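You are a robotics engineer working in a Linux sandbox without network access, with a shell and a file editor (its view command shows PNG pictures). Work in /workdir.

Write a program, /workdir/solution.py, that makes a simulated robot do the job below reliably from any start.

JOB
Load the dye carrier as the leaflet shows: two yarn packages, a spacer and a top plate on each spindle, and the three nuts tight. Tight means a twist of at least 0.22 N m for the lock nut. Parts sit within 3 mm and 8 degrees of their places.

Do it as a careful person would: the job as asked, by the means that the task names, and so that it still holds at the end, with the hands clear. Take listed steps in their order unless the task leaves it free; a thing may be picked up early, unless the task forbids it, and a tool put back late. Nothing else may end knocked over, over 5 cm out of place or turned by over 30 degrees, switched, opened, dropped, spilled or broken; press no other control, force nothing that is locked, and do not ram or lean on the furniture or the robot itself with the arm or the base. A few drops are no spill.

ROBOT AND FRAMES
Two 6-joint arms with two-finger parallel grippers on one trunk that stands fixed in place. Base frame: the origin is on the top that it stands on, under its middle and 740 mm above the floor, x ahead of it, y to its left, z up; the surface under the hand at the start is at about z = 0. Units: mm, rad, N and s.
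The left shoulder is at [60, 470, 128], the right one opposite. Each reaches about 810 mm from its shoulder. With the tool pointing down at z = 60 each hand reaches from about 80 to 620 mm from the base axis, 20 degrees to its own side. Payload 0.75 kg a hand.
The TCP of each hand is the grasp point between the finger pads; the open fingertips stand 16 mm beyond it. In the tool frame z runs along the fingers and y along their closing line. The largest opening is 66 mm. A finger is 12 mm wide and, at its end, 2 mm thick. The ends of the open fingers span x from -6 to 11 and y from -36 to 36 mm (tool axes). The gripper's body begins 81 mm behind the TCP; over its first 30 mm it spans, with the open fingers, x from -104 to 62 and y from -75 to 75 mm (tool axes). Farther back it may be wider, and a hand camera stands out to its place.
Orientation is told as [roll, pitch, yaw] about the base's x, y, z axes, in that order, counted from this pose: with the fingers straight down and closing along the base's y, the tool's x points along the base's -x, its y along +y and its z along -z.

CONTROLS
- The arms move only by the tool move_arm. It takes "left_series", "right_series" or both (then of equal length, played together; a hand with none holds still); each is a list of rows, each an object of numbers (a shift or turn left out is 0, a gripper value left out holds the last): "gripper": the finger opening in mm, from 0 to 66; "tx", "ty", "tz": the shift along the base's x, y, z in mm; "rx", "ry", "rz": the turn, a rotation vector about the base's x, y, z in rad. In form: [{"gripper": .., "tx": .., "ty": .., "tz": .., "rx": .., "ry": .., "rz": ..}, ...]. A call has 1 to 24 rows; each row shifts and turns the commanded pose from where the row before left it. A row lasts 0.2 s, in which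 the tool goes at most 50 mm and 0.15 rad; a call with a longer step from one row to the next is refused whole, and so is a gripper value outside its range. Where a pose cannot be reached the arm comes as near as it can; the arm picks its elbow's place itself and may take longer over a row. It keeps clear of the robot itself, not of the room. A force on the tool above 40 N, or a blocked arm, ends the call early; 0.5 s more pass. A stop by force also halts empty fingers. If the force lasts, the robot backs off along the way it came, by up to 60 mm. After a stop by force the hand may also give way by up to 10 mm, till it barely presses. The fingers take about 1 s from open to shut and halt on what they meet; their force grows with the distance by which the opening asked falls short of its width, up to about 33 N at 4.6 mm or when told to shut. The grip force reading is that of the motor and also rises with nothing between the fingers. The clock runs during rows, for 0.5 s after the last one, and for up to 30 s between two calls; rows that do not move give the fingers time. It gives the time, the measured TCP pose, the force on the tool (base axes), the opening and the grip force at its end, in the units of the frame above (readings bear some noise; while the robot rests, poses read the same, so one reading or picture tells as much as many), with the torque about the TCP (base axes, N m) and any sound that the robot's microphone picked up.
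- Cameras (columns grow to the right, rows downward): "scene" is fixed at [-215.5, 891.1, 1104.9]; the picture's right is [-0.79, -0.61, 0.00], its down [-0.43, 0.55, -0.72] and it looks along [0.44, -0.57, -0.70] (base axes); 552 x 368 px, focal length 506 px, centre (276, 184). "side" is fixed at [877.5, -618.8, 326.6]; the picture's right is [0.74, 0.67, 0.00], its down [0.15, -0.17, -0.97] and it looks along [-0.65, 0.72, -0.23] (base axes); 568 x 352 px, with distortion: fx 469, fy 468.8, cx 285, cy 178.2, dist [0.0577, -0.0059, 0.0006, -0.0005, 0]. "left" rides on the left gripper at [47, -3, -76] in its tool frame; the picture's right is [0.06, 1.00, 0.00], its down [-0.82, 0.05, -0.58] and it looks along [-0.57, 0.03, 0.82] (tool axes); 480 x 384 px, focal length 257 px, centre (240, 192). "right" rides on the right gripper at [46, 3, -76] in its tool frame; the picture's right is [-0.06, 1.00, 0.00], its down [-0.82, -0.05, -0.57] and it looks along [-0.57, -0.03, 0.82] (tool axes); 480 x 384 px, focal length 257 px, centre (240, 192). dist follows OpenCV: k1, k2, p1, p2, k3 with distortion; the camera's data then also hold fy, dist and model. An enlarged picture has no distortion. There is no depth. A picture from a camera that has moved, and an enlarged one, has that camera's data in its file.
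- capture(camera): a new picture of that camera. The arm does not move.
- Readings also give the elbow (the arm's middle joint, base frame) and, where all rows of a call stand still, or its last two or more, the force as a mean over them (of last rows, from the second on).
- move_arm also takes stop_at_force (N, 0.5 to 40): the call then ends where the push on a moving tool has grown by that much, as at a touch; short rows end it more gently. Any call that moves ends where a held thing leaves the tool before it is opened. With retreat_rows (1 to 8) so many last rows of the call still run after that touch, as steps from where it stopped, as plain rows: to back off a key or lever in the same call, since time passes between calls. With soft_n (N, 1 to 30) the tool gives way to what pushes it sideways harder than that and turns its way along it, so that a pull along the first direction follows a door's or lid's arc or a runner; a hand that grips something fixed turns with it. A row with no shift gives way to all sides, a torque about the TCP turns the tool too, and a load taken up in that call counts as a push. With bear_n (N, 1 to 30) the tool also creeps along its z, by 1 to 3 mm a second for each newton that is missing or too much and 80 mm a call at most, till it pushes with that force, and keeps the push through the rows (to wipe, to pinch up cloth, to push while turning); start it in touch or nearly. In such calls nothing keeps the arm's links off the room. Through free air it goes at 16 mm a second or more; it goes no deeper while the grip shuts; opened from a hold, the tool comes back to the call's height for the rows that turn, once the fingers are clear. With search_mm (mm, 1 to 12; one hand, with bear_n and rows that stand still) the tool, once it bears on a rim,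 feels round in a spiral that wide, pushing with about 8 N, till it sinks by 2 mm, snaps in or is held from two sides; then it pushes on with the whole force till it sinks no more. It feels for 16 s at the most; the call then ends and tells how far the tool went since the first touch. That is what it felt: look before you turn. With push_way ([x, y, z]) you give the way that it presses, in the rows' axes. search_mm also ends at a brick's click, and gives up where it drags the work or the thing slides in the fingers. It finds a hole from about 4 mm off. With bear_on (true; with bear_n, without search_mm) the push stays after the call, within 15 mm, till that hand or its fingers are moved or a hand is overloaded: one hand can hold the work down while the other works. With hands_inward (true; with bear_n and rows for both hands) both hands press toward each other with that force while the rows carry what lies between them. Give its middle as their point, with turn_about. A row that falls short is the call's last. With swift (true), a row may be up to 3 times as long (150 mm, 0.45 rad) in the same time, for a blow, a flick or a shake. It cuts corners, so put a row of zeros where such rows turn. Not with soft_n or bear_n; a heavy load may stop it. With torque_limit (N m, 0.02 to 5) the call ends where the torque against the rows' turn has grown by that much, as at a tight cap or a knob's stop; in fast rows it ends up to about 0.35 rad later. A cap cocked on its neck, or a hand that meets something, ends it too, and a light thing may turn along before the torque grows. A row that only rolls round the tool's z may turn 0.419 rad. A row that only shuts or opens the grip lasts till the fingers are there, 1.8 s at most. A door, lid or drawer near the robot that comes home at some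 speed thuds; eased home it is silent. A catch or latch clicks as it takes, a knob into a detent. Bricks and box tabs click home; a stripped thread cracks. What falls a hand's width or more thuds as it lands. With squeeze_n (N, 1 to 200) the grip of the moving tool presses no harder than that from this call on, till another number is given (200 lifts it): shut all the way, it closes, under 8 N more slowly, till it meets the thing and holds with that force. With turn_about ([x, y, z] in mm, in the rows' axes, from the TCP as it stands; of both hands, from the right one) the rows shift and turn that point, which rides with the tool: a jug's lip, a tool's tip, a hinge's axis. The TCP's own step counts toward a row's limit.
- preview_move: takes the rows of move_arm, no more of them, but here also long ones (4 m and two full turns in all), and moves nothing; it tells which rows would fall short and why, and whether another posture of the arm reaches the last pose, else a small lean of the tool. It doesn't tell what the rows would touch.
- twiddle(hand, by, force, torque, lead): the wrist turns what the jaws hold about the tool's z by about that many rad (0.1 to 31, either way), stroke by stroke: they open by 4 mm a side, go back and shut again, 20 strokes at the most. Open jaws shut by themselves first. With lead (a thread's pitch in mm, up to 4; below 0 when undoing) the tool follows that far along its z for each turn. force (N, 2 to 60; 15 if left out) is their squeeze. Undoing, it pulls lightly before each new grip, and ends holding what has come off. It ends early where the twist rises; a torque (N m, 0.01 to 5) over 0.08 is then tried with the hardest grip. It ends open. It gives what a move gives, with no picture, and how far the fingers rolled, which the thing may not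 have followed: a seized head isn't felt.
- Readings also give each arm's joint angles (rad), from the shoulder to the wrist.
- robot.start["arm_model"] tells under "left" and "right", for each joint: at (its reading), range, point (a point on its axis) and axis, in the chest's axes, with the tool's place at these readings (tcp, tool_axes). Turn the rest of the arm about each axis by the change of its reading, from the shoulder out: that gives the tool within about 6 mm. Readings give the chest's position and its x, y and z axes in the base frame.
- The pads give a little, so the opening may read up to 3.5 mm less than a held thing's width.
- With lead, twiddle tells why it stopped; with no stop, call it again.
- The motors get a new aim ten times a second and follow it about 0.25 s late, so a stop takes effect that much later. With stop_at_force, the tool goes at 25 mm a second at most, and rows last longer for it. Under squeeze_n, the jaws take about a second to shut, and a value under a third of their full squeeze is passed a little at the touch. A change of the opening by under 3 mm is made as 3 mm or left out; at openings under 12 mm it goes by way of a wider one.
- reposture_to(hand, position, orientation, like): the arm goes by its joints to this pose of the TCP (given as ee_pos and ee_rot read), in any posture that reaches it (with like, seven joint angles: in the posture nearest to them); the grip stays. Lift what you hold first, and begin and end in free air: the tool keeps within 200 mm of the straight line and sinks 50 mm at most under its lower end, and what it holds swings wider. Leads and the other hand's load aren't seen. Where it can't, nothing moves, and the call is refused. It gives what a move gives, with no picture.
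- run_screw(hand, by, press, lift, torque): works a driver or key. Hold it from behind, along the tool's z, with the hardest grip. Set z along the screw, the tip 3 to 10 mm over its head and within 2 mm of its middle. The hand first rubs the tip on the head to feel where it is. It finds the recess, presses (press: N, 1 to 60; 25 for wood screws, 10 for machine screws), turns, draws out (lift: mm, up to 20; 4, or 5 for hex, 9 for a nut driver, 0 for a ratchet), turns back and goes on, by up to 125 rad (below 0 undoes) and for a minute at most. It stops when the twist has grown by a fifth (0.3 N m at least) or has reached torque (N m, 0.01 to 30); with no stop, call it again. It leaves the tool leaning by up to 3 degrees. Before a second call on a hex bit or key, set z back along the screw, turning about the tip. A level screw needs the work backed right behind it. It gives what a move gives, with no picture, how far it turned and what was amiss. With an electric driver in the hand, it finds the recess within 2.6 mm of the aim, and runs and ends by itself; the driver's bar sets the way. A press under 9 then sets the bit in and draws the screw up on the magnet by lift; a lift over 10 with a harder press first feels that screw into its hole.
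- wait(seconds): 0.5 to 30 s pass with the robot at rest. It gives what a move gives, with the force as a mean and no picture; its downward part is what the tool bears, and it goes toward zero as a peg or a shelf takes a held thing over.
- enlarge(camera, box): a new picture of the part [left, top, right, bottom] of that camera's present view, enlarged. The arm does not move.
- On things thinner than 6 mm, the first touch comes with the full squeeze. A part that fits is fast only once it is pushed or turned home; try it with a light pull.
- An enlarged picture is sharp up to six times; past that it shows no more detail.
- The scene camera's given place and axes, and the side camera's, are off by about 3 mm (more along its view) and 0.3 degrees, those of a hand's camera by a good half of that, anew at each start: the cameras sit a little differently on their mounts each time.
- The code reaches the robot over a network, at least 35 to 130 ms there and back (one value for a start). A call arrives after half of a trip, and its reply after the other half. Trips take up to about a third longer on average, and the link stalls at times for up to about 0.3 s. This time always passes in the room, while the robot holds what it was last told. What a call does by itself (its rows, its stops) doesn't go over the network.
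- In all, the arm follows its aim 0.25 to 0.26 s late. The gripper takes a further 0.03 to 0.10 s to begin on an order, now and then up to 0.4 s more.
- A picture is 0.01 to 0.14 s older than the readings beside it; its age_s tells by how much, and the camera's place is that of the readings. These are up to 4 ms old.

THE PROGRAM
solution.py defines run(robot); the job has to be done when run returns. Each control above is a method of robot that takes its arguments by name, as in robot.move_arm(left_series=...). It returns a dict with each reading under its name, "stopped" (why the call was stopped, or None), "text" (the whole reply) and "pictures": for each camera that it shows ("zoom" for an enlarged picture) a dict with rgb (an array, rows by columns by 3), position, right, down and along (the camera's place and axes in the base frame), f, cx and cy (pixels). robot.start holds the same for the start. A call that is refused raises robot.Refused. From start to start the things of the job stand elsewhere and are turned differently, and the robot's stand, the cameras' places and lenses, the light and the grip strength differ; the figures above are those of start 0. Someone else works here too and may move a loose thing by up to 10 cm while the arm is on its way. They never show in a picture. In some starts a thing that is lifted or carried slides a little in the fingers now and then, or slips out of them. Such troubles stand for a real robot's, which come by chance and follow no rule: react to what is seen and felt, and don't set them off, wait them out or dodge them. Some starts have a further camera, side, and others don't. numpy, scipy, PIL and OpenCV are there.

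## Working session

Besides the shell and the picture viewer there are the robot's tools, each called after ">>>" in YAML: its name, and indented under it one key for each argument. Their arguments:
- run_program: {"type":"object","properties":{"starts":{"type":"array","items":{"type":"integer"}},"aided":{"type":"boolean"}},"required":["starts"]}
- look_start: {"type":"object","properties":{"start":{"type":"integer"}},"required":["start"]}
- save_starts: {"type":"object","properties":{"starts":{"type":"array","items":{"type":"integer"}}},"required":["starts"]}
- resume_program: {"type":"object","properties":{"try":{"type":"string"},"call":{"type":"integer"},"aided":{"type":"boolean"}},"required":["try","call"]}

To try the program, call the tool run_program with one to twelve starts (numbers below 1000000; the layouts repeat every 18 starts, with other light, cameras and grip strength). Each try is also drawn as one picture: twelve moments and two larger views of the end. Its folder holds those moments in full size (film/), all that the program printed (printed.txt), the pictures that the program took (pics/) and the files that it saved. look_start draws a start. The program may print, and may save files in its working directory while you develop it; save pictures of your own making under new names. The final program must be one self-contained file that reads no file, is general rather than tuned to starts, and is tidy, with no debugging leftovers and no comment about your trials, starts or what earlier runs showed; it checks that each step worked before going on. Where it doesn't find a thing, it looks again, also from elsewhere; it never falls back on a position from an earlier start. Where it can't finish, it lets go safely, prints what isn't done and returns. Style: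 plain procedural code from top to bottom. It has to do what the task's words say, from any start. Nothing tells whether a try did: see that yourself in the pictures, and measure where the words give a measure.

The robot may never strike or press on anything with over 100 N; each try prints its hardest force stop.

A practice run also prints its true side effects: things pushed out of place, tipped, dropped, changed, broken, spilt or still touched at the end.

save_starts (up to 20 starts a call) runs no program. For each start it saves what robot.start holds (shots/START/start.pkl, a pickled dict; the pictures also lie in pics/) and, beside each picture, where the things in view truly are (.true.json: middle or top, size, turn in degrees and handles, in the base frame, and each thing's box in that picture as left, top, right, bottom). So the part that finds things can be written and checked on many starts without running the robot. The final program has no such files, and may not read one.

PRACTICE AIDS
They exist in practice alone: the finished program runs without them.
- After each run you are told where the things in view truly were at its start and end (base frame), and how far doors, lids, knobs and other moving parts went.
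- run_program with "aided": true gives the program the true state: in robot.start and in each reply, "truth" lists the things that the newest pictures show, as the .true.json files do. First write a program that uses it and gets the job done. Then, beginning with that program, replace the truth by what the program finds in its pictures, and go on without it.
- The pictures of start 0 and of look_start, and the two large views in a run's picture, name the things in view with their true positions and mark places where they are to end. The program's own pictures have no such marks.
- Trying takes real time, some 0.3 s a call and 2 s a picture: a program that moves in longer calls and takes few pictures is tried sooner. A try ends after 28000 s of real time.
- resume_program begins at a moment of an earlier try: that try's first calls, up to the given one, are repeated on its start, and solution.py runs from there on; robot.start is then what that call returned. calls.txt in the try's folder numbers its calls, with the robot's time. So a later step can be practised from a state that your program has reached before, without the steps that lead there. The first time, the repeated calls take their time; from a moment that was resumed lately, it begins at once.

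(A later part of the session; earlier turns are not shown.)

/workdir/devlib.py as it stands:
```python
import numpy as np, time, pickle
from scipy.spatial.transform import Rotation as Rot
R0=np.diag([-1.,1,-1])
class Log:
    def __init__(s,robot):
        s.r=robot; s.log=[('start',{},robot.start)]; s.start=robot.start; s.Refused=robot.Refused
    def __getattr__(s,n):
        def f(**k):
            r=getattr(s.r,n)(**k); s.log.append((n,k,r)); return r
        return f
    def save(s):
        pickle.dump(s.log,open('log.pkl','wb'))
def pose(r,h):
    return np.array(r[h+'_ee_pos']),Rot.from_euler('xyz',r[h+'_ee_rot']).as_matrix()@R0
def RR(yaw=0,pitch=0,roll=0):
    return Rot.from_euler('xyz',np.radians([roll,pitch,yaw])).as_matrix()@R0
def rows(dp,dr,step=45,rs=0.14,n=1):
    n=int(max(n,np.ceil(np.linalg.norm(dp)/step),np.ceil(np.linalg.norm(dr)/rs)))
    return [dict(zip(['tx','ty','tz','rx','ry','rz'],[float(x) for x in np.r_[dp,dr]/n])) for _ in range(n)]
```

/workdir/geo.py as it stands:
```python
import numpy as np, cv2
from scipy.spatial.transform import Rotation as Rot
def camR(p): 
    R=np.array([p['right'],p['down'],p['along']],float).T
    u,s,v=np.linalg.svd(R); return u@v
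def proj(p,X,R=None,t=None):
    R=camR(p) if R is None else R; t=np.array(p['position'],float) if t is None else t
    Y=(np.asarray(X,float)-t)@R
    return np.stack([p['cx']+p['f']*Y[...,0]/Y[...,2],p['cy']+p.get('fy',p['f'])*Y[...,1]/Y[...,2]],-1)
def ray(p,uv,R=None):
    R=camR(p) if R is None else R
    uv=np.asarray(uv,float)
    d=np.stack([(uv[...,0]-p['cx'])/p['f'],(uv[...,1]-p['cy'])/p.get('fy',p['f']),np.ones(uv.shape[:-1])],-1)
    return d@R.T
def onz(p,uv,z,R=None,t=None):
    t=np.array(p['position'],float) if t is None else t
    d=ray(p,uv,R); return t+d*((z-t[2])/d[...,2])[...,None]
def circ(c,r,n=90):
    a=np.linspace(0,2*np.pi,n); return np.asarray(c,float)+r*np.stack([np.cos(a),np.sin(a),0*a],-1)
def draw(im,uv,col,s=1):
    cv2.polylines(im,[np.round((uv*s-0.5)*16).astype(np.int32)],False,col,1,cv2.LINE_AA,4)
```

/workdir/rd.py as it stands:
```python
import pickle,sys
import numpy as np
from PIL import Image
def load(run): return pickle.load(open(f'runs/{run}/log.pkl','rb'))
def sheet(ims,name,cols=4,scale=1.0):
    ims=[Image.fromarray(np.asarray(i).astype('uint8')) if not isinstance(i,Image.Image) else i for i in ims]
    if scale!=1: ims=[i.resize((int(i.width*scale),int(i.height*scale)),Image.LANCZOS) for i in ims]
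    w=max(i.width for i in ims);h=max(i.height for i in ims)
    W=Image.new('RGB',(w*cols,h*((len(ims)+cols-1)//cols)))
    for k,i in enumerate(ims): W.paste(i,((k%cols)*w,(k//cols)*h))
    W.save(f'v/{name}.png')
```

View /workdir/v/a.png

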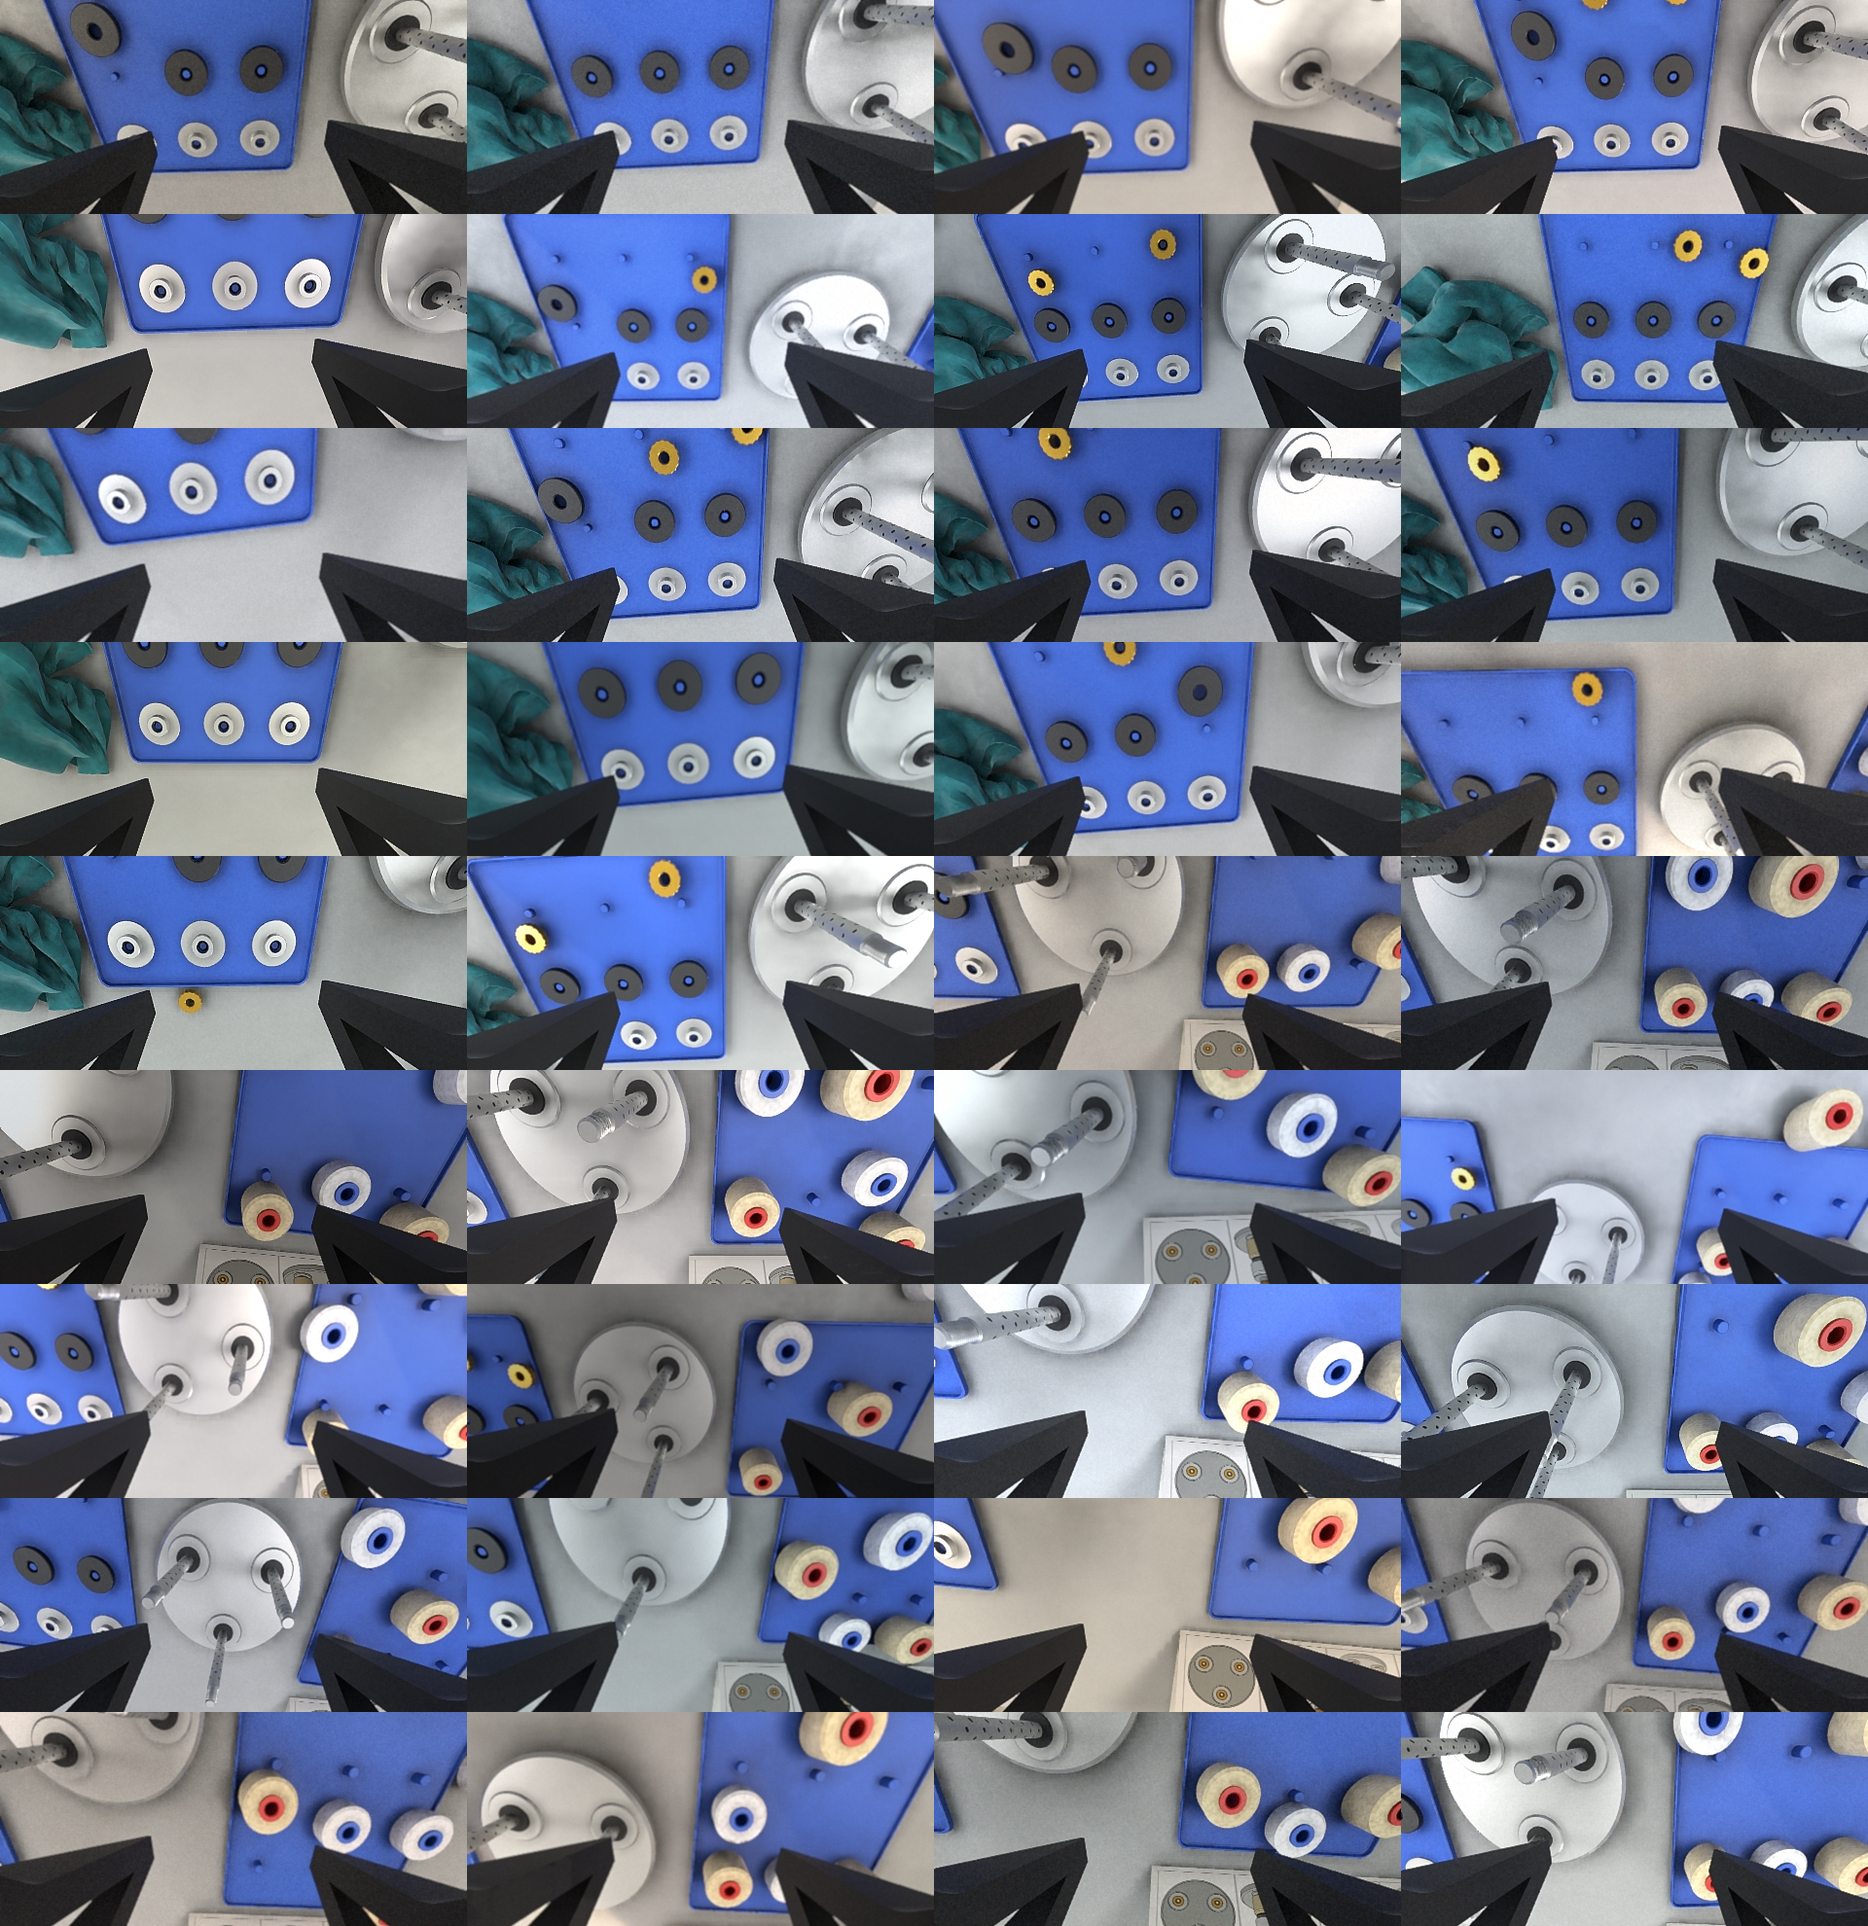

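```bash
cd /workdir; cat > vis0.py <<'E'
import numpy as np, cv2
from scipy.spatial.transform import Rotation as Rot
from scipy.optimize import least_squares
from geo import *
def feats(rgb):
    f=rgb.astype(np.float32); r,g,b=f[...,0],f[...,1],f[...,2]
    s=f.max(-1)+20
    return dict(red=(r-np.maximum(g,b))/s, blue=(b-np.maximum(r,g))/s, gold=(np.minimum(r,g*1.25)-b)/s, r=r/255,g=g/255,b=b/255, v=f.max(-1)/255)
def fingermask(shape):
    m=np.ones(shape[:2],np.uint8)
    cv2.fillPoly(m,[np.array([(0,155),(162,118),(166,160),(85,384),(0,384)]),np.array([(480,155),(314,118),(310,160),(395,384),(480,384)])],0)
    return m
def ortho(p,img,z,R,t,step=1.5,box=(30,560,-520,520)):
    xs=np.arange(box[0],box[1],step);ys=np.arange(box[2],box[3],step)
    X=np.stack(np.broadcast_arrays(xs[:,None],ys[None],z),-1)
    uv=proj(p,X,R,t)-0.5
    uv[((X-t)@R)[...,2]<20]=-10
    return [cv2.remap(i.astype(np.float32),uv.astype(np.float32),None,cv2.INTER_LINEAR) for i in img],X
def ringmean(a,m,r0,r1,step=1.5):
    n=int(r1/step)+1;g=np.hypot(*np.mgrid[-n:n+1,-n:n+1])*step
    k=((g>=r0)&(g<=r1)).astype(np.float32);k/=k.sum()
    c=cv2.filter2D(m,-1,k,borderType=0)
    return cv2.filter2D(a*m,-1,k,borderType=0)/np.maximum(c,0.7)
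st=lambda x,a,b:np.clip((x-a)/(b-a),0,1)
def detect(p,kind,R,t):
    F=feats(p['rgb']);m=fingermask(p['rgb'].shape)
    blue=st(F['blue'],.15,.3)
    if kind=='cotton': z=65;T=[(st(F['red'],.2,.35),7,12),(st(F['r'],.3,.45)*(1-st(F['red'],.2,.35))*(1-blue),15,23)]
    if kind=='polyester': z=49;T=[(blue,7,12),(st(F['r'],.3,.45)*(1-blue),15,23)]
    if kind=='spacer': z=14;T=[((1-st(F['v'],.42,.55))*(1-blue)*(1-st(F['g']-F['r'],.05,.1)),9,21),(np.maximum(blue,st(F['v'],.35,.5)),26,31)]
    if kind=='top': z=9;T=[(st(F['r'],.35,.45)*(1-blue),13,23),(blue,27,31)]
    if kind=='lock': z=18;g=np.maximum(st(F['gold'],.3,.45)*(1-st(F['red'],.3,.4)),st(F['g'],.95,.99));T=[(g,7,13),(1-g,18,22),(1-st(F['g'],.4,.6),0,3)]
    if kind=='washer': z=31;d=(1-st(F['v'],.28,.4));T=[(d*1.3,7,13),((1-d)*(1-blue),17,25)]
    O,X=ortho(p,[m]+[a for a,_,_ in T],z,R,t)
    S=np.prod([np.minimum(ringmean(o,O[0],a,b),1) for o,(_,a,b) in zip(O[1:],T)],0)
    S=cv2.GaussianBlur(S,(0,0),1)
    pk=(S==cv2.dilate(S,np.ones((15,15))))&(S>.5)
    return [(X[i,j],S[i,j]) for i,j in zip(*np.nonzero(pk))]
MODEL={'cotton':[('red',1,12.5,0,-4)],'polyester':[('blue',1,12.5,0,-4)],'spacer':[('b',-1,23,-.5,-10)],'top':[('r',1,25,-11,-12.5)],'lock':[('r',1,14.6,-.5,-10)],'washer':[('v',-1,14,0,-3)]}
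def outline(c,ax,r,h0,h1,t,n=48):
    u=np.cross(ax,[0,1,0]);u/=np.linalg.norm(u);v=np.cross(ax,u)
    a=np.arange(n)*2*np.pi/n;N=np.cos(a)[:,None]*u+np.sin(a)[:,None]*v
    h=np.where(((t-c)@N.T)>r,h1,h0)
    return c+r*N+h[:,None]*ax,np.cross(ax,N),N
def edge(p,img,mask,X,T,N,R,t,reach):
    uv=proj(p,X,R,t);tg=proj(p,X+.1*T,R,t)-uv;n=np.stack([tg[:,1],-tg[:,0]],1);n/=np.linalg.norm(n,axis=1)[:,None]
    n*=np.sign(((proj(p,X+.1*N,R,t)-uv)*n).sum(1))[:,None]
    s=np.arange(-reach-1,reach+1.01,.25)
    P=(uv[:,None]+s[None,:,None]*n[:,None]-.5).astype(np.float32)
    pr=cv2.remap(img,P,None,cv2.INTER_CUBIC);ok=cv2.remap(mask,P,None,cv2.INTER_NEAREST).min(1)>0
    g=cv2.GaussianBlur(pr[:,:-2]-pr[:,2:],(0,1),2.5)
    g[:,:3]=g[:,-3:]=-9
    k=g.argmax(1);i=np.arange(len(k));a,b,c=g[i,k-1],g[i,k],g[i,k+1]
    ok&=(a>-9)&(c>-9)&(b>0.01)
    d=s[1:-1][k]+.25*.5*(a-c)/np.minimum(a-2*b+c,-1e-6)
    return uv+d[:,None]*n,n,ok,b
def fit(p,kind,c,R,t,ax=np.array([0,0,1.])):
    F=feats(p['rgb']);m=fingermask(p['rgb'].shape);c=np.array(c,float)
    for reach in (5,3,2):
        ch,sg,r,h0,h1=MODEL[kind][0]
        X,T,N=outline(c,ax,r,h0,h1,t)
        q,n,ok,w=edge(p,F[ch]*sg,m,X,T,N,R,t,reach)
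        if ok.sum()<20: return None
        f=lambda d:((proj(p,X+d,R,t)-q)*n).sum(1)[ok]
        s=least_squares(f,np.zeros(3),loss='cauchy',f_scale=.4);c=c+s.x
    return c,(np.abs(s.fun)<.7).sum()/48,np.median(np.abs(s.fun))
E
cat > a1.py <<'E'
from rd import *
from vis0 import *
import sys
L=load(sys.argv[1])
truth=L[0][2]['truth']
car=[t for t in truth if 'carrier' in t['name']][0]
marks=[('washer',np.array([car['centre'][0]+58*np.cos(a),car['centre'][1]+58*np.sin(a),31])) for a in np.radians(car['yaw']+np.array([90,210,330]))]
marks+=[(t['name'].split()[0],np.array(t['centre'])+[0,0,t['size'][2]/2]) for t in truth if t['tilt']==0 and 'carrier' not in t['name']]
out=[];ims=[]
for n,k,r in L:
    if 'left_ee_pos' in r: last=r
    for h in ('left','right'):
        if h in r['pictures']:
            p=r['pictures'][h];R=camR(p);t=p['position'];im=p['rgb'].copy();obs=[]
            for kind in MODEL:
                for c,s in detect(p,kind,R,t):
                    if kind=='top': c=c+[0,0,10]
                    f=fit(p,kind,c,R,t)
                    if f is None or f[1]<.55: continue
                    d=[np.linalg.norm((m-c)[:2])+(k!=kind)*999 for k,m in marks];j=np.argmin(d)
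                    X,_,_=outline(f[0],np.array([0,0,1.]),*MODEL[kind][0][2:],t)
                    draw(im,proj(p,X,R,t),(0,255,0) if d[j]<38 else (255,0,255))
                    if d[j]<38: obs.append((j,proj(p,f[0],R,t),np.linalg.norm(f[0]-t)))
            ims.append(im)
            out.append(dict(h=h,p={k:v for k,v in p.items() if k!='rgb'},obs=obs,q=np.array(last[h+'_joint angles']),pos=last[h+'_ee_pos'],rot=last[h+'_ee_rot'],f=last[h+'_ft_force']))
            if len(obs)>=4:
                def res(x):
                    Rr=Rot.from_rotvec(x[:3]).as_matrix()@R
                    return np.concatenate([np.r_[proj(p,marks[j][1],Rr,t+x[3:])-uv,(np.linalg.norm(marks[j][1]-t-x[3:])/d-1)*20] for j,uv,d in obs])
                s=least_squares(res,np.zeros(6),loss='soft_l1');print(h,len(obs),np.round(last[h+'_ee_pos']),np.degrees(s.x[:3]).round(1),s.x[3:].round(1),np.std(s.fun).round(2))
pickle.dump((out,marks,L[0][2]['arm_model']),open(f'runs/{sys.argv[1]}/obs.pkl','wb'))
sheet([i[:260] for i in ims[:28]],'a')
E
python3 a1.py 004_start6
```

```text
left 4 [319. 155. 275.] [ 32.  -34.5  11.6] [-147.5 -209.5 -133. ] 3.02
right 9 [279. -78. 270.] [ 0.3 -1.8 -1.5] [-6.6  4.2 -1.8] 0.47
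left 4 [301. 300. 260.] [-3.6 -2.  -2.7] [-7.1 -0.3 -1. ] 0.42
left 5 [280. 279. 259.] [-3.9 -1.5 -2.6] [-6.  -1.2 -0.3] 0.42
left 5 [250.  83. 252.] [ 5.4 55.   1.4] [276.7 -56.  -59.9] 7.73
left 6 [287.  83. 232.] [-4.1 -1.  -2.6] [-11.4  -3.6   1.6] 14.62
left 5 [320. 117. 220.] [ 3.3 12.9  2. ] [ 60.  -39.8   4.1] 4.96
left 8 [319. 119. 224.] [ 1.9 21.  -0.5] [ 93.4 -32.7 -23.9] 6.35
left 6 [273. 291. 264.] [-4.  -1.5 -2.6] [-6.3 -1.2 -0.1] 0.48
right 5 [ 261. -201.  220.] [-0.7 -0.5 -1.5] [-0.3  8.   3.9] 0.33
right 5 [ 297. -161.  129.] [-0.5 -1.6 -1.3] [-4.5  5.8 -0.9] 0.54
right 5 [ 250. -201.   90.] [-0.2 -0.9 -0.9] [-3.8  2.6  1.5] 0.24
right 6 [ 247. -186.   95.] [-0.3 -1.2 -0.9] [-4.6  1.7  1.3] 0.29
right 5 [ 275. -165.  104.] [-0.5 -0.6 -1. ] [0.1 5.2 1.3] 0.21
right 10 [ 279. -162.  257.] [ 0.  -1.8 -1.4] [-6.2  4.2 -1.8] 0.4
right 7 [260.  -1. 256.] [ 0.7 -1.7 -1.7] [-7.2  2.8 -2. ] 0.78
right 9 [276.  -2. 246.] [ 0.1 -1.1 -1.7] [-3.8  6.2 -0.6] 0.36
right 6 [308. -40. 231.] [ 0.1 -1.5 -1.5] [-6.5  3.5 -0.9] 0.32
right 9 [307. -42. 235.] [ 0.  -1.1 -1.5] [-4.7  1.7  0.7] 0.51
right 8 [289.  -9. 251.] [ 0.2 -1.3 -1.7] [-5.5  5.3 -0.7] 0.33
right 7 [227. -17. 231.] [ 0.8 -1.1 -1. ] [-4.7  3.5  0.2] 0.24
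```

View /workdir/v/a.png

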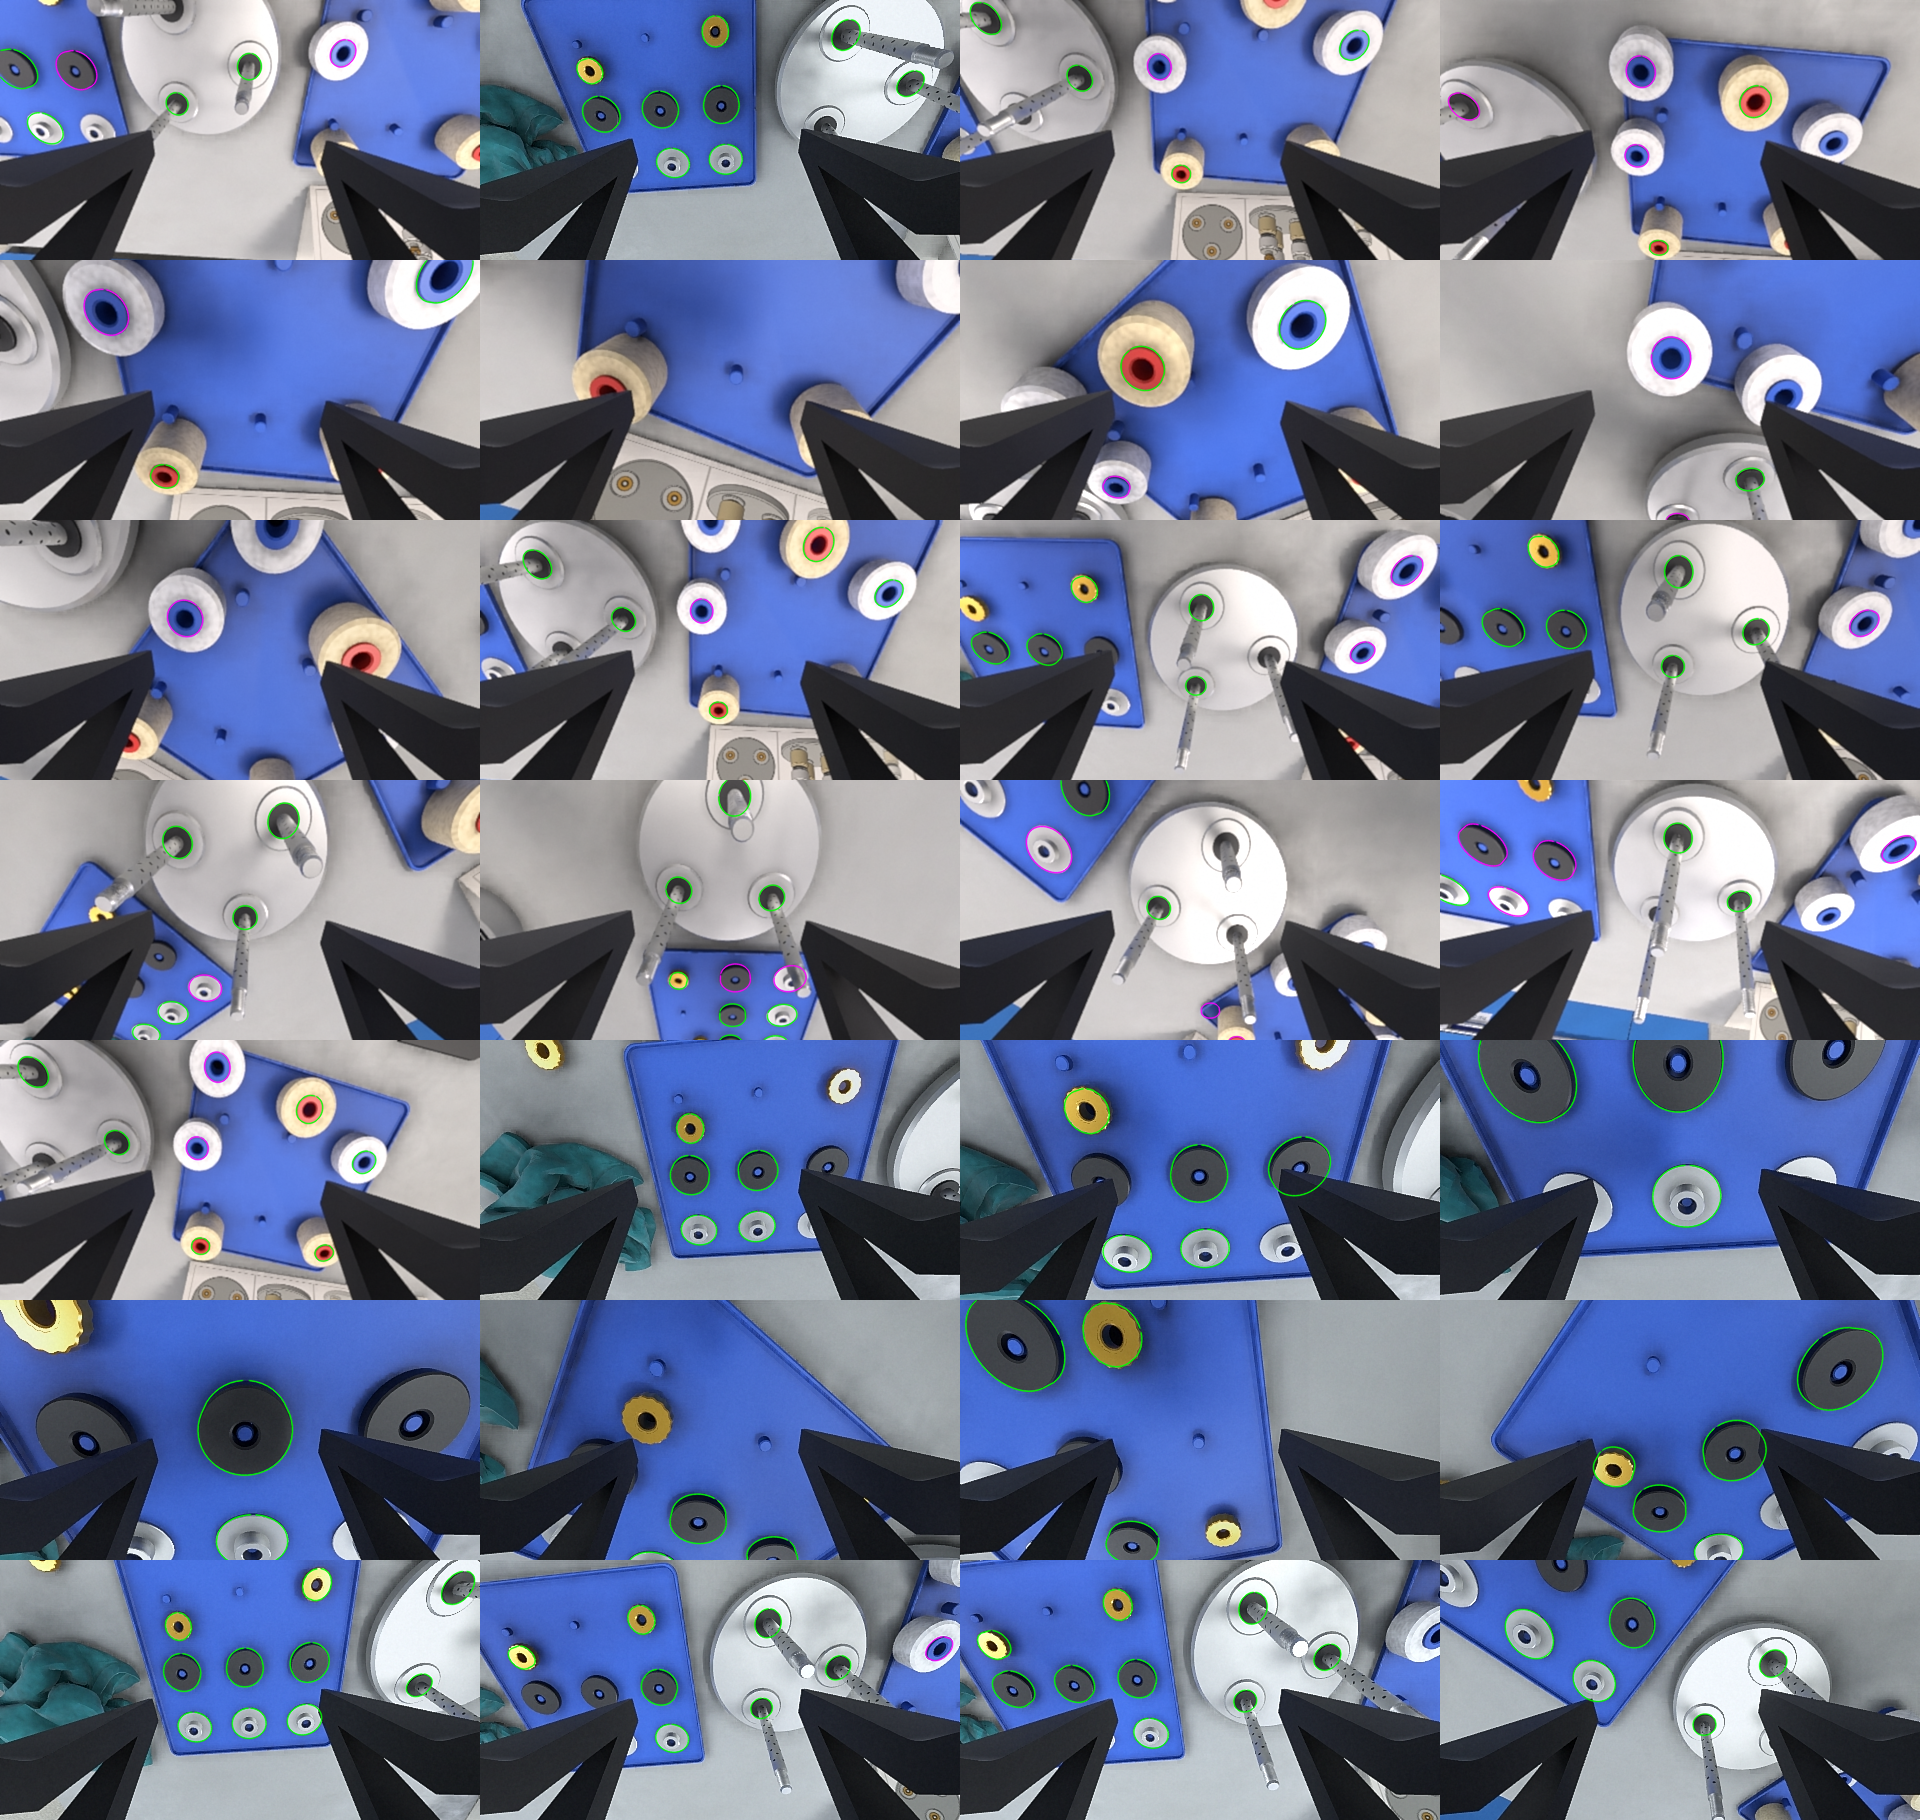

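```bash
cd /workdir; cat > kin.py <<'E'
import numpy as np
from scipy.spatial.transform import Rotation as Rot
R0=np.diag([-1.,1,-1]); J=[0,1,3,4,5,6]
def rv(v): return Rot.from_rotvec(v).as_matrix()
def chain(M,q,chest=np.array([0,0,128.])):
    R=np.eye(3);t=np.zeros(3);A=[];P=[]
    for j in J:
        a=R@np.array(M['axis'][j]);a/=np.linalg.norm(a);p=R@np.array(M['point'][j])+t
        A.append(a);P.append(p+chest);D=rv(a*(q[j]-M['at'][j]));R=D@R;t=D@(t-p)+p
    return np.array(A),np.array(P),R@np.array(M['tcp'])+t+chest,R@np.array(M['tool_axes']).T
def bend(A,P,d):
    R=np.eye(3);t=np.zeros(3)
    for a,p,x in list(zip(A,P,d))[::-1]:
        D=rv(a*x);R=D@R;t=D@(t-p)+p
    return R,t
def gravity(A,P,tcp):
    c=[(P[1]+P[2])/2,(P[2]+P[3])/2,(P[3]+P[4])/2,(P[4]+P[5])/2,P[5]+(tcp-P[5])*.1];m=[.8,.4,.4,.15,.6]
    return np.array([sum(mm*np.cross(cc-P[j],[0,0,-9.81e-3])@A[j] for cc,mm in list(zip(c,m))[max(j-1,0):]) for j in range(6)])
E
cat > a2.py <<'E'
from rd import *
from vis0 import *
from kin import *
import sys
L=load(sys.argv[1]);AM=L[0][2]['arm_model']
truth=L[0][2]['truth']
car=[t for t in truth if 'carrier' in t['name']][0]
marks=[('washer',np.array([car['centre'][0]+58*np.cos(a),car['centre'][1]+58*np.sin(a),31])) for a in np.radians(car['yaw']+np.array([90,210,330]))]
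marks+=[(t['name'].split()[0],np.array(t['centre'])+[0,0,t['size'][2]/2]) for t in truth if t['tilt']==0 and 'carrier' not in t['name']]
M=np.array([m for k,m in marks])
np.set_printoptions(suppress=True,linewidth=160,precision=2)
for h in ('left','right'):
    V=[]
    for n,k,r in L:
        if 'left_ee_pos' in r: last=r
        if h in r['pictures']:
            A,P,tcp,Rt=chain(AM[h],last[h+'_joint angles'])
            V.append(dict(p=r['pictures'][h],A=A,P=P,g=gravity(A,P,tcp),e=tcp-last[h+'_ee_pos'],r=last))
    print('fk err',np.abs([v['e'] for v in V]).max(0))
    def cam(v,x):
        D,d=bend(v['A'],v['P'],x[:6]+x[12:18]*v['g']+x[18:24]*np.sign(v['g'].round(3)))
        R=camR(v['p']);t=v['p']['position']
        return D@R@rv(x[6:9]),D@(t+R@x[9:12])+d
    x=np.zeros(24+M.size)
    def res(x,sig):
        o=[];Mm=M+x[24:].reshape(-1,3)
        for v in V:
            R,t=cam(v,x)
            for j,uv,d in v['obs']: o.append(np.r_[(proj(v['p'],Mm[j],R,t)-uv)/.4,(np.linalg.norm(Mm[j]-t)/d-1)*30])
        return np.r_[np.concatenate(o),x/sig]
    base=np.r_[[.04]*6,[.005]*3,[2]*3,[1e-6]*12,np.tile([.3,.3,.2],len(M))]
    for it in range(3):
        for v in V:
            R,t=cam(v,x);v['obs']=[];p=v['p']
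            for kind in MODEL:
                for c,s in detect(p,kind,R,t):
                    if kind=='top': c=c+[0,0,10]
                    f=fit(p,kind,c,R,t)
                    if f is None or f[1]<.7: continue
                    d=[np.linalg.norm((m-c)[:2])+(k!=kind)*999 for k,m in marks];j=np.argmin(d)
                    if d[j]<(38,15,8)[it] and (it or np.linalg.norm(c-t)<380): v['obs'].append((j,proj(p,f[0],R,t),np.linalg.norm(f[0]-t)))
        s=least_squares(res,x,args=(base,),loss='soft_l1',x_scale=base);x=s.x
    n=sum(len(v['obs']) for v in V)
    for name in ('offsets','+flex','+flex+sign'):
        sig=base.copy()
        if 'flex' in name: sig[12:18]=.02
        if 'sign' in name: sig[18:24]=.01
        s=least_squares(res,x,args=(sig,),loss='soft_l1',x_scale=sig);e=s.fun[:3*n].reshape(-1,3)
        print(h,name,n,'rms px',(e[:,:2]*.4).std(0),'off',np.degrees(s.x[:6]),'mount',np.degrees(s.x[6:9]),s.x[9:12],'flex',np.degrees(s.x[12:18]),'sign',np.degrees(s.x[18:24]))
        if name=='+flex':
            k=0
            for v in V:
                m=len(v['obs']);
                if m: print('   ',np.round(v['r'][h+'_ee_pos']),v['g'],m,(e[k:k+m,:2]*.4).mean(0),(e[k:k+m,:2]*.4).std(0),v['r'][h+'_ft_force'])
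                k+=m
E
time python3 a2.py 004_start6
```

```text
fk err [0.5  0.44 0.65]
left offsets 61 rms px [1.07 0.73] off [ 0.91 -1.8   2.15  1.42 -4.28 -1.91] mount [0.34 0.   0.03] [ 0.66  0.76 -1.55] flex [ 0.  0. -0.  0. -0. -0.] sign [-0. -0.  0. -0. -0. -0.]
left +flex 61 rms px [0.93 0.5 ] off [ 0.87 -3.25  3.11  1.42 -4.17 -1.95] mount [0.48 0.11 0.12] [-0.07 -1.39  2.93] flex [ 0.    0.12 -0.22  1.5  -0.99 -0.  ] sign [-0. -0.  0. -0. -0. -0.]
    [319. 155. 275.] [ 0.    5.73  3.49  0.   -0.01 -0.  ] 5 [1.13 0.24] [0.08 0.11] [-0.2, -0.2, -0.1]
    [301. 300. 260.] [ 0.    3.54  3.56 -0.   -0.01 -0.  ] 4 [ 1.63 -0.66] [0.18 0.12] [3.9, -3.1, 2.4]
    [230. 301. 203.] [ 0.    2.44  3.57 -0.   -0.   -0.  ] 3 [-1.71 -0.51] [0.93 0.44] [3.0, -2.5, 1.0]
    [326. 332. 144.] [ 0.    3.65  3.42 -0.    0.    0.  ] 1 [ 2.76 -0.17] [0. 0.] [-3.0, 1.2, -0.7]
    [260. 381. 134.] [ 0.    2.16  3.4  -0.01 -0.01  0.  ] 3 [0.2  0.09] [0.34 0.06] [3.9, -1.6, -0.1]
    [235. 264. 135.] [ 0.    3.15  3.37 -0.01 -0.01  0.  ] 1 [-1.99  2.41] [0. 0.] [-2.8, 2.4, -0.7]
    [277. 281. 154.] [0.   3.4  3.45 0.   0.   0.  ] 1 [0.01 0.01] [0. 0.] [-3.9, 2.3, -2.0]
    [280. 279. 259.] [ 0.    3.44  3.56 -0.   -0.01 -0.  ] 5 [ 0.03 -0.19] [0.4  0.13] [-0.5, 0.1, -3.2]
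    [250.  83. 252.] [0.   6.1  3.54 0.   0.   0.  ] 4 [-1.   -0.06] [0.32 0.35] [-1.7, 5.3, -3.0]
    [287.  83. 232.] [ 0.    6.44  3.55  0.   -0.   -0.  ] 6 [-0.07  0.24] [0.32 0.28] [-3.9, 4.7, -2.6]
    [320. 117. 220.] [ 0.    6.31  3.55 -0.01 -0.02 -0.  ] 5 [0.16 0.31] [0.32 0.15] [4.6, -6.7, 2.7]
    [319. 119. 224.] [ 0.    6.3   3.54 -0.01 -0.03  0.  ] 9 [-0.16  0.01] [0.21 0.32] [-1.4, 0.7, -2.1]
    [289.  62. 243.] [ 0.    6.86  3.49  0.01 -0.    0.  ] 5 [ 0.54 -0.22] [0.47 0.7 ] [-3.4, 6.5, -2.7]
    [222.  75. 225.] [0.   5.84 3.6  0.24 0.02 0.  ] 5 [-0.53 -0.05] [0.39 0.24] [0.6, -7.0, 2.0]
    [273. 291. 264.] [ 0.    3.47  3.49 -0.03 -0.07 -0.  ] 4 [-0.33 -0.01] [0.27 0.14] [3.5, -3.8, 1.3]
left +flex+sign 61 rms px [0.89 0.58] off [ 0.76 -2.98  3.23  1.58 -4.38 -1.99] mount [0.41 0.17 0.18] [-0.33 -0.87  1.86] flex [-0.    0.12 -0.26  1.15 -0.64  0.  ] sign [ 0.   -0.12  0.12 -0.02 -0.1   0.  ]
fk err [0.54 0.6  0.5 ]
right offsets 83 rms px [0.29 0.15] off [ 0.62 -0.13  0.43 -0.96 -0.87  1.69] mount [0.11 0.07 0.1 ] [ 0.73  1.05 -2.54] flex [ 0.  0. -0.  0.  0.  0.] sign [ 0. -0.  0. -0.  0.  0.]
right +flex 83 rms px [0.27 0.15] off [ 0.63 -0.43  0.71 -0.98 -0.9   1.69] mount [0.16 0.04 0.08] [ 0.9   0.74 -1.69] flex [ 0.    0.02 -0.05  0.26  0.38  0.  ] sign [ 0. -0.  0. -0.  0. -0.]
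    [279. -78. 270.] [ 0.    6.56  3.43 -0.   -0.01 -0.  ] 9 [0.16 0.03] [0.26 0.13] [-0.1, 0.7, -0.1]
    [ 261. -201.  220.] [ 0.    4.3   3.57 -0.   -0.01 -0.  ] 5 [ 0.14 -0.19] [0.06 0.08] [3.6, 4.2, 3.5]
    [ 297. -161.  129.] [ 0.    5.33  3.43 -0.    0.01  0.  ] 3 [-0.08  0.11] [0.19 0.04] [0.7, 1.2, 2.3]
    [ 376. -165.   94.] [ 0.    6.35  3.39 -0.    0.    0.  ] 2 [-0.81 -0.12] [0.2  0.04] [-4.9, -4.4, -0.5]
    [ 333. -164.   54.] [ 0.    5.99  3.15 -0.   -0.01 -0.  ] 2 [-0.25  0.12] [0.15 0.01] [5.2, 5.4, -1.8]
    [ 250. -201.   90.] [ 0.    4.4   3.18 -0.01 -0.01  0.  ] 4 [0.35 0.06] [0.09 0.08] [3.5, 4.2, -1.3]
    [ 247. -186.   95.] [ 0.    4.6   3.21 -0.01 -0.01  0.  ] 4 [0.16 0.02] [0.13 0.14] [-1.5, -2.8, -0.6]
    [ 275. -165.  104.] [0.   5.14 3.31 0.01 0.   0.  ] 4 [0.15 0.09] [0.15 0.17] [-3.1, -3.5, -0.7]
    [ 279. -162.  257.] [ 0.    5.13  3.54 -0.   -0.01 -0.  ] 9 [-0.08 -0.19] [0.21 0.09] [-1.6, -1.4, -2.9]
    [260.  -1. 256.] [0.   7.91 3.06 0.   0.   0.  ] 6 [-0.05  0.03] [0.26 0.12] [-1.9, -2.6, -0.6]
    [276.  -2. 246.] [ 0.    8.02  3.08  0.   -0.   -0.  ] 7 [0.07 0.09] [0.27 0.13] [-1.2, -1.8, 1.1]
    [308. -40. 231.] [ 0.    7.52  3.41 -0.01 -0.02  0.  ] 6 [-0.09  0.06] [0.13 0.11] [4.8, 9.9, 4.2]
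    [307. -42. 235.] [ 0.    7.5   3.39 -0.01 -0.03  0.  ] 9 [-0.14  0.02] [0.17 0.11] [-1.2, -3.4, -4.3]
    [289.  -9. 251.] [ 0.    7.97  3.06 -0.    0.01  0.  ] 7 [-0.13 -0.14] [0.13 0.07] [-0.1, -2.0, 0.0]
    [227. -17. 231.] [ 0.    6.99  3.55  0.21  0.02 -0.  ] 6 [0.1 0.1] [0.13 0.1 ] [3.4, 9.6, 3.7]
right +flex+sign 83 rms px [0.26 0.14] off [ 0.64 -0.4   0.6  -1.01 -0.89  1.7 ] mount [0.16 0.05 0.07] [ 0.84  0.47 -1.43] flex [-0.    0.02 -0.04  0.51 -0.4   0.  ] sign [ 0.   -0.02  0.04 -0.02  0.02  0.  ]
real	7m22.031s
user	7m23.344s
sys	0m10.882s
```

```bash
cd /workdir; cat >> kin.py <<'E'
import cv2
def rv(v): return cv2.Rodrigues(np.asarray(v,float))[0]
def lg(R): return Rot.from_matrix(R).as_rotvec()
def ik(M,q,p,R):
    q=np.array(q,float)
    for _ in range(30):
        A,P,t,Q=chain(M,q);e=np.r_[p-t,200*lg(R@Q.T)]
        if np.abs(e).max()<.01: break
        Jm=np.c_[np.cross(A,t-P),200*A].T
        q[J]+=np.clip(np.linalg.solve(Jm.T@Jm+np.eye(6)*4,Jm.T@e),-.3,.3)
    return q
E
cat > a3.py <<'E'
from rd import *
from kin import *
from devlib import pose
np.set_printoptions(suppress=True,linewidth=160,precision=1,sign=' ')
L=load('004_start6');AM=L[0][2]['arm_model']
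for h in ('left','right'):
    p,R=pose(L[0][2],h);q0=np.array(L[0][2][h+'_joint angles'])
    for n,k,r in L[1:]:
        if n=='move_arm' and h+'_series' in k:
            for w in k[h+'_series']:
                p=p+[w.get(a,0) for a in ('tx','ty','tz')];R=rv([w.get(a,0) for a in ('rx','ry','rz')])@R
            if 'reach' in r['text']: break
            q=np.array(r[h+'_joint angles']);qc=ik(AM[h],q,p,R)
            print(h,'move',np.round((qc-q0)[J]*1000).astype(int),'\terr',((q-qc)[J]*1000),r[h+'_ft_force']);q0=qc
E
python3 a3.py
```

```text
left move [-267 -408  539    2 -140 -268] 	err [ -3.2  12.2 -11.8   1.5  12.3  -1.3] [3.9, -3.1, 2.4]
left move [ 169 -176  358    0 -182  169] 	err [-7.2 -1.9 -9.5 -0.6 13.2 -4.2] [3.0, -2.5, 1.0]
left move [-307  254  -32    0 -222 -307] 	err [ -3.3 -24.   10.8   4.6   7.7  -4.3] [-3.0, 1.2, -0.7]
left move [ -66  143 -163    0   20  283] 	err [ -2.3 -18.9  10.2   4.4   3.4  -8.2] [-3.2, 1.4, -1.0]
left move [   11  -418   451    -1   -34 -1036] 	err [-20.2  -0.1 -12.3  19.2  18.9 -21.2] [3.9, -1.6, -0.1]
left move [ 439  197 -173    0  -24 -259] 	err [-10.6 -22.8   5.3  19.4  26.1  -6.5] [-2.8, 2.4, -0.7]
left move [-151   24  -95    1   70 1943] 	err [ 11.  -17.2   3.8  -7.8  10.5   5.1] [-3.9, 2.3, -2.0]
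left move [   0  -35 -335    0  371 -698] 	err [-0.2  6.3 -3.7  2.5  5.   5.7] [-0.5, 0.1, -3.2]
left move [ 402  483 -555    0   71  402] 	err [ 0.8 -2.9 -4.  -2.7  1.8  0.6] [-1.7, 5.3, -3.0]
left move [-80  65 -29   0 -36 -80] 	err [ 7.6 -5.1  1.4 -2.7  6.6  6.4] [-3.9, 4.7, -2.6]
left move [-101  -58   86   -1  -28 -886] 	err [-1.8 27.  -7.9  9.9  4.4  2.5] [4.6, -6.7, 2.7]
left move [   0    0    0   -1    0 -785] 	err [ -9.1  27.2 -17.2  19.5  25.6  -3.3] [-1.4, 0.7, -2.1]
left move [ 125  152 -266    1  113 2482] 	err [  5.7  -2.4  -6.6 -16.8  13.4   1. ] [-3.4, 6.5, -2.7]
right move [-276 -429  610   -2 -195 -275] 	err [ -0.2  12.9 -15.3   4.5  14.3  -0.4] [3.8, 3.7, 3.3]
right move [ 148  -15  150    0 -135  148] 	err [-6.1  6.8 -6.7  4.4  9.8 -9.1] [3.6, 4.2, 3.5]
right move [ -21  240   41    0 -281  -21] 	err [  3.2 -29.1   8.2   4.4   2.9  -1.7] [0.7, 1.2, 2.3]
right move [-142  199 -188    0  -11 -142] 	err [ -3.4 -27.3  25.5   4.5  -0.3  -7.3] [-4.9, -4.4, -0.5]
right move [  76  -56  196    0 -140   75] 	err [ -5.    5.5  12.7   6.4  -1.3 -10.8] [5.2, 5.4, -1.8]
right move [ 113 -293  297    0   -4 -585] 	err [-11.6   0.3  -3.2  15.8  11.6  -8.4] [3.5, 4.2, -1.3]
right move [  33   50  -63   -1   13 -664] 	err [-15.  -19.3   6.6  23.4  24.4 -16. ] [-1.5, -2.8, -0.6]
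right move [ -38   86 -151    1   65 2056] 	err [  6.6 -27.4  22.1  -9.8   1.8   2.7] [-3.1, -3.5, -0.7]
right move [   0  -72 -450    0  522 -698] 	err [-2.4  1.7  7.7  2.4  6.6  0.4] [-1.6, -1.4, -2.9]
```

```bash
cd /workdir; cat devlib.py kin.py > solution.py; cat >> solution.py <<'E'
def run(robot):
    robot=Log(robot);AM=robot.start['arm_model'];H=('left','right')
    qc={h:np.array(AM[h]['at']) for h in H}
    data=[]
    def goq(qs,n=1,tail=0):
        k={}
        for h in H:
            _,_,p0,Q0=chain(AM[h],qc[h]);_,_,p,Q=chain(AM[h],qs[h]);k[h]=(p-p0,lg(Q@Q0.T));qc[h]=qs[h].copy()
        n=max(len(rows(*k[h],n=n)) for h in H)
        r=robot.move_arm(**{h+'_series':rows(*k[h],n=n)+[{}]*tail for h in H})
        data.append((dict(qc),{h:r[h+'_joint angles'] for h in H},{h:r[h+'_ft_force']+r[h+'_ft_torque'] for h in H},r['t']))
        if 'reach' in r['text'] or r['stopped']: print(r['text'])
    for (pl,Rl),(pr,Rr) in [(([310,130,250],RR(-50,-30)),([300,-250,120],RR(0,0))),(([300,300,150],RR(0,0)),([330,-110,250],RR(55,-35)))]:
        q0={'left':ik(AM['left'],qc['left'],np.array(pl),Rl),'right':ik(AM['right'],qc['right'],np.array(pr),Rr)}
        goq(q0,tail=1)
        tri=[1,2,3,4,5,4,3,2,1,0,-1,-2,-3,-4,-5,-4,-3,-2,-1,0,1,2,3,4,5,-5,5,-5,0]
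        for a in tri:
            d=np.array([.007,.009,0,-.009,.012,.012,.008])*a
            goq({h:q0[h]+d for h in H})
        goq(qc.copy(),tail=3)
    pickle.dump(data,open('id.pkl','wb'))
    robot.save()
E
```

```text
(no output)
```

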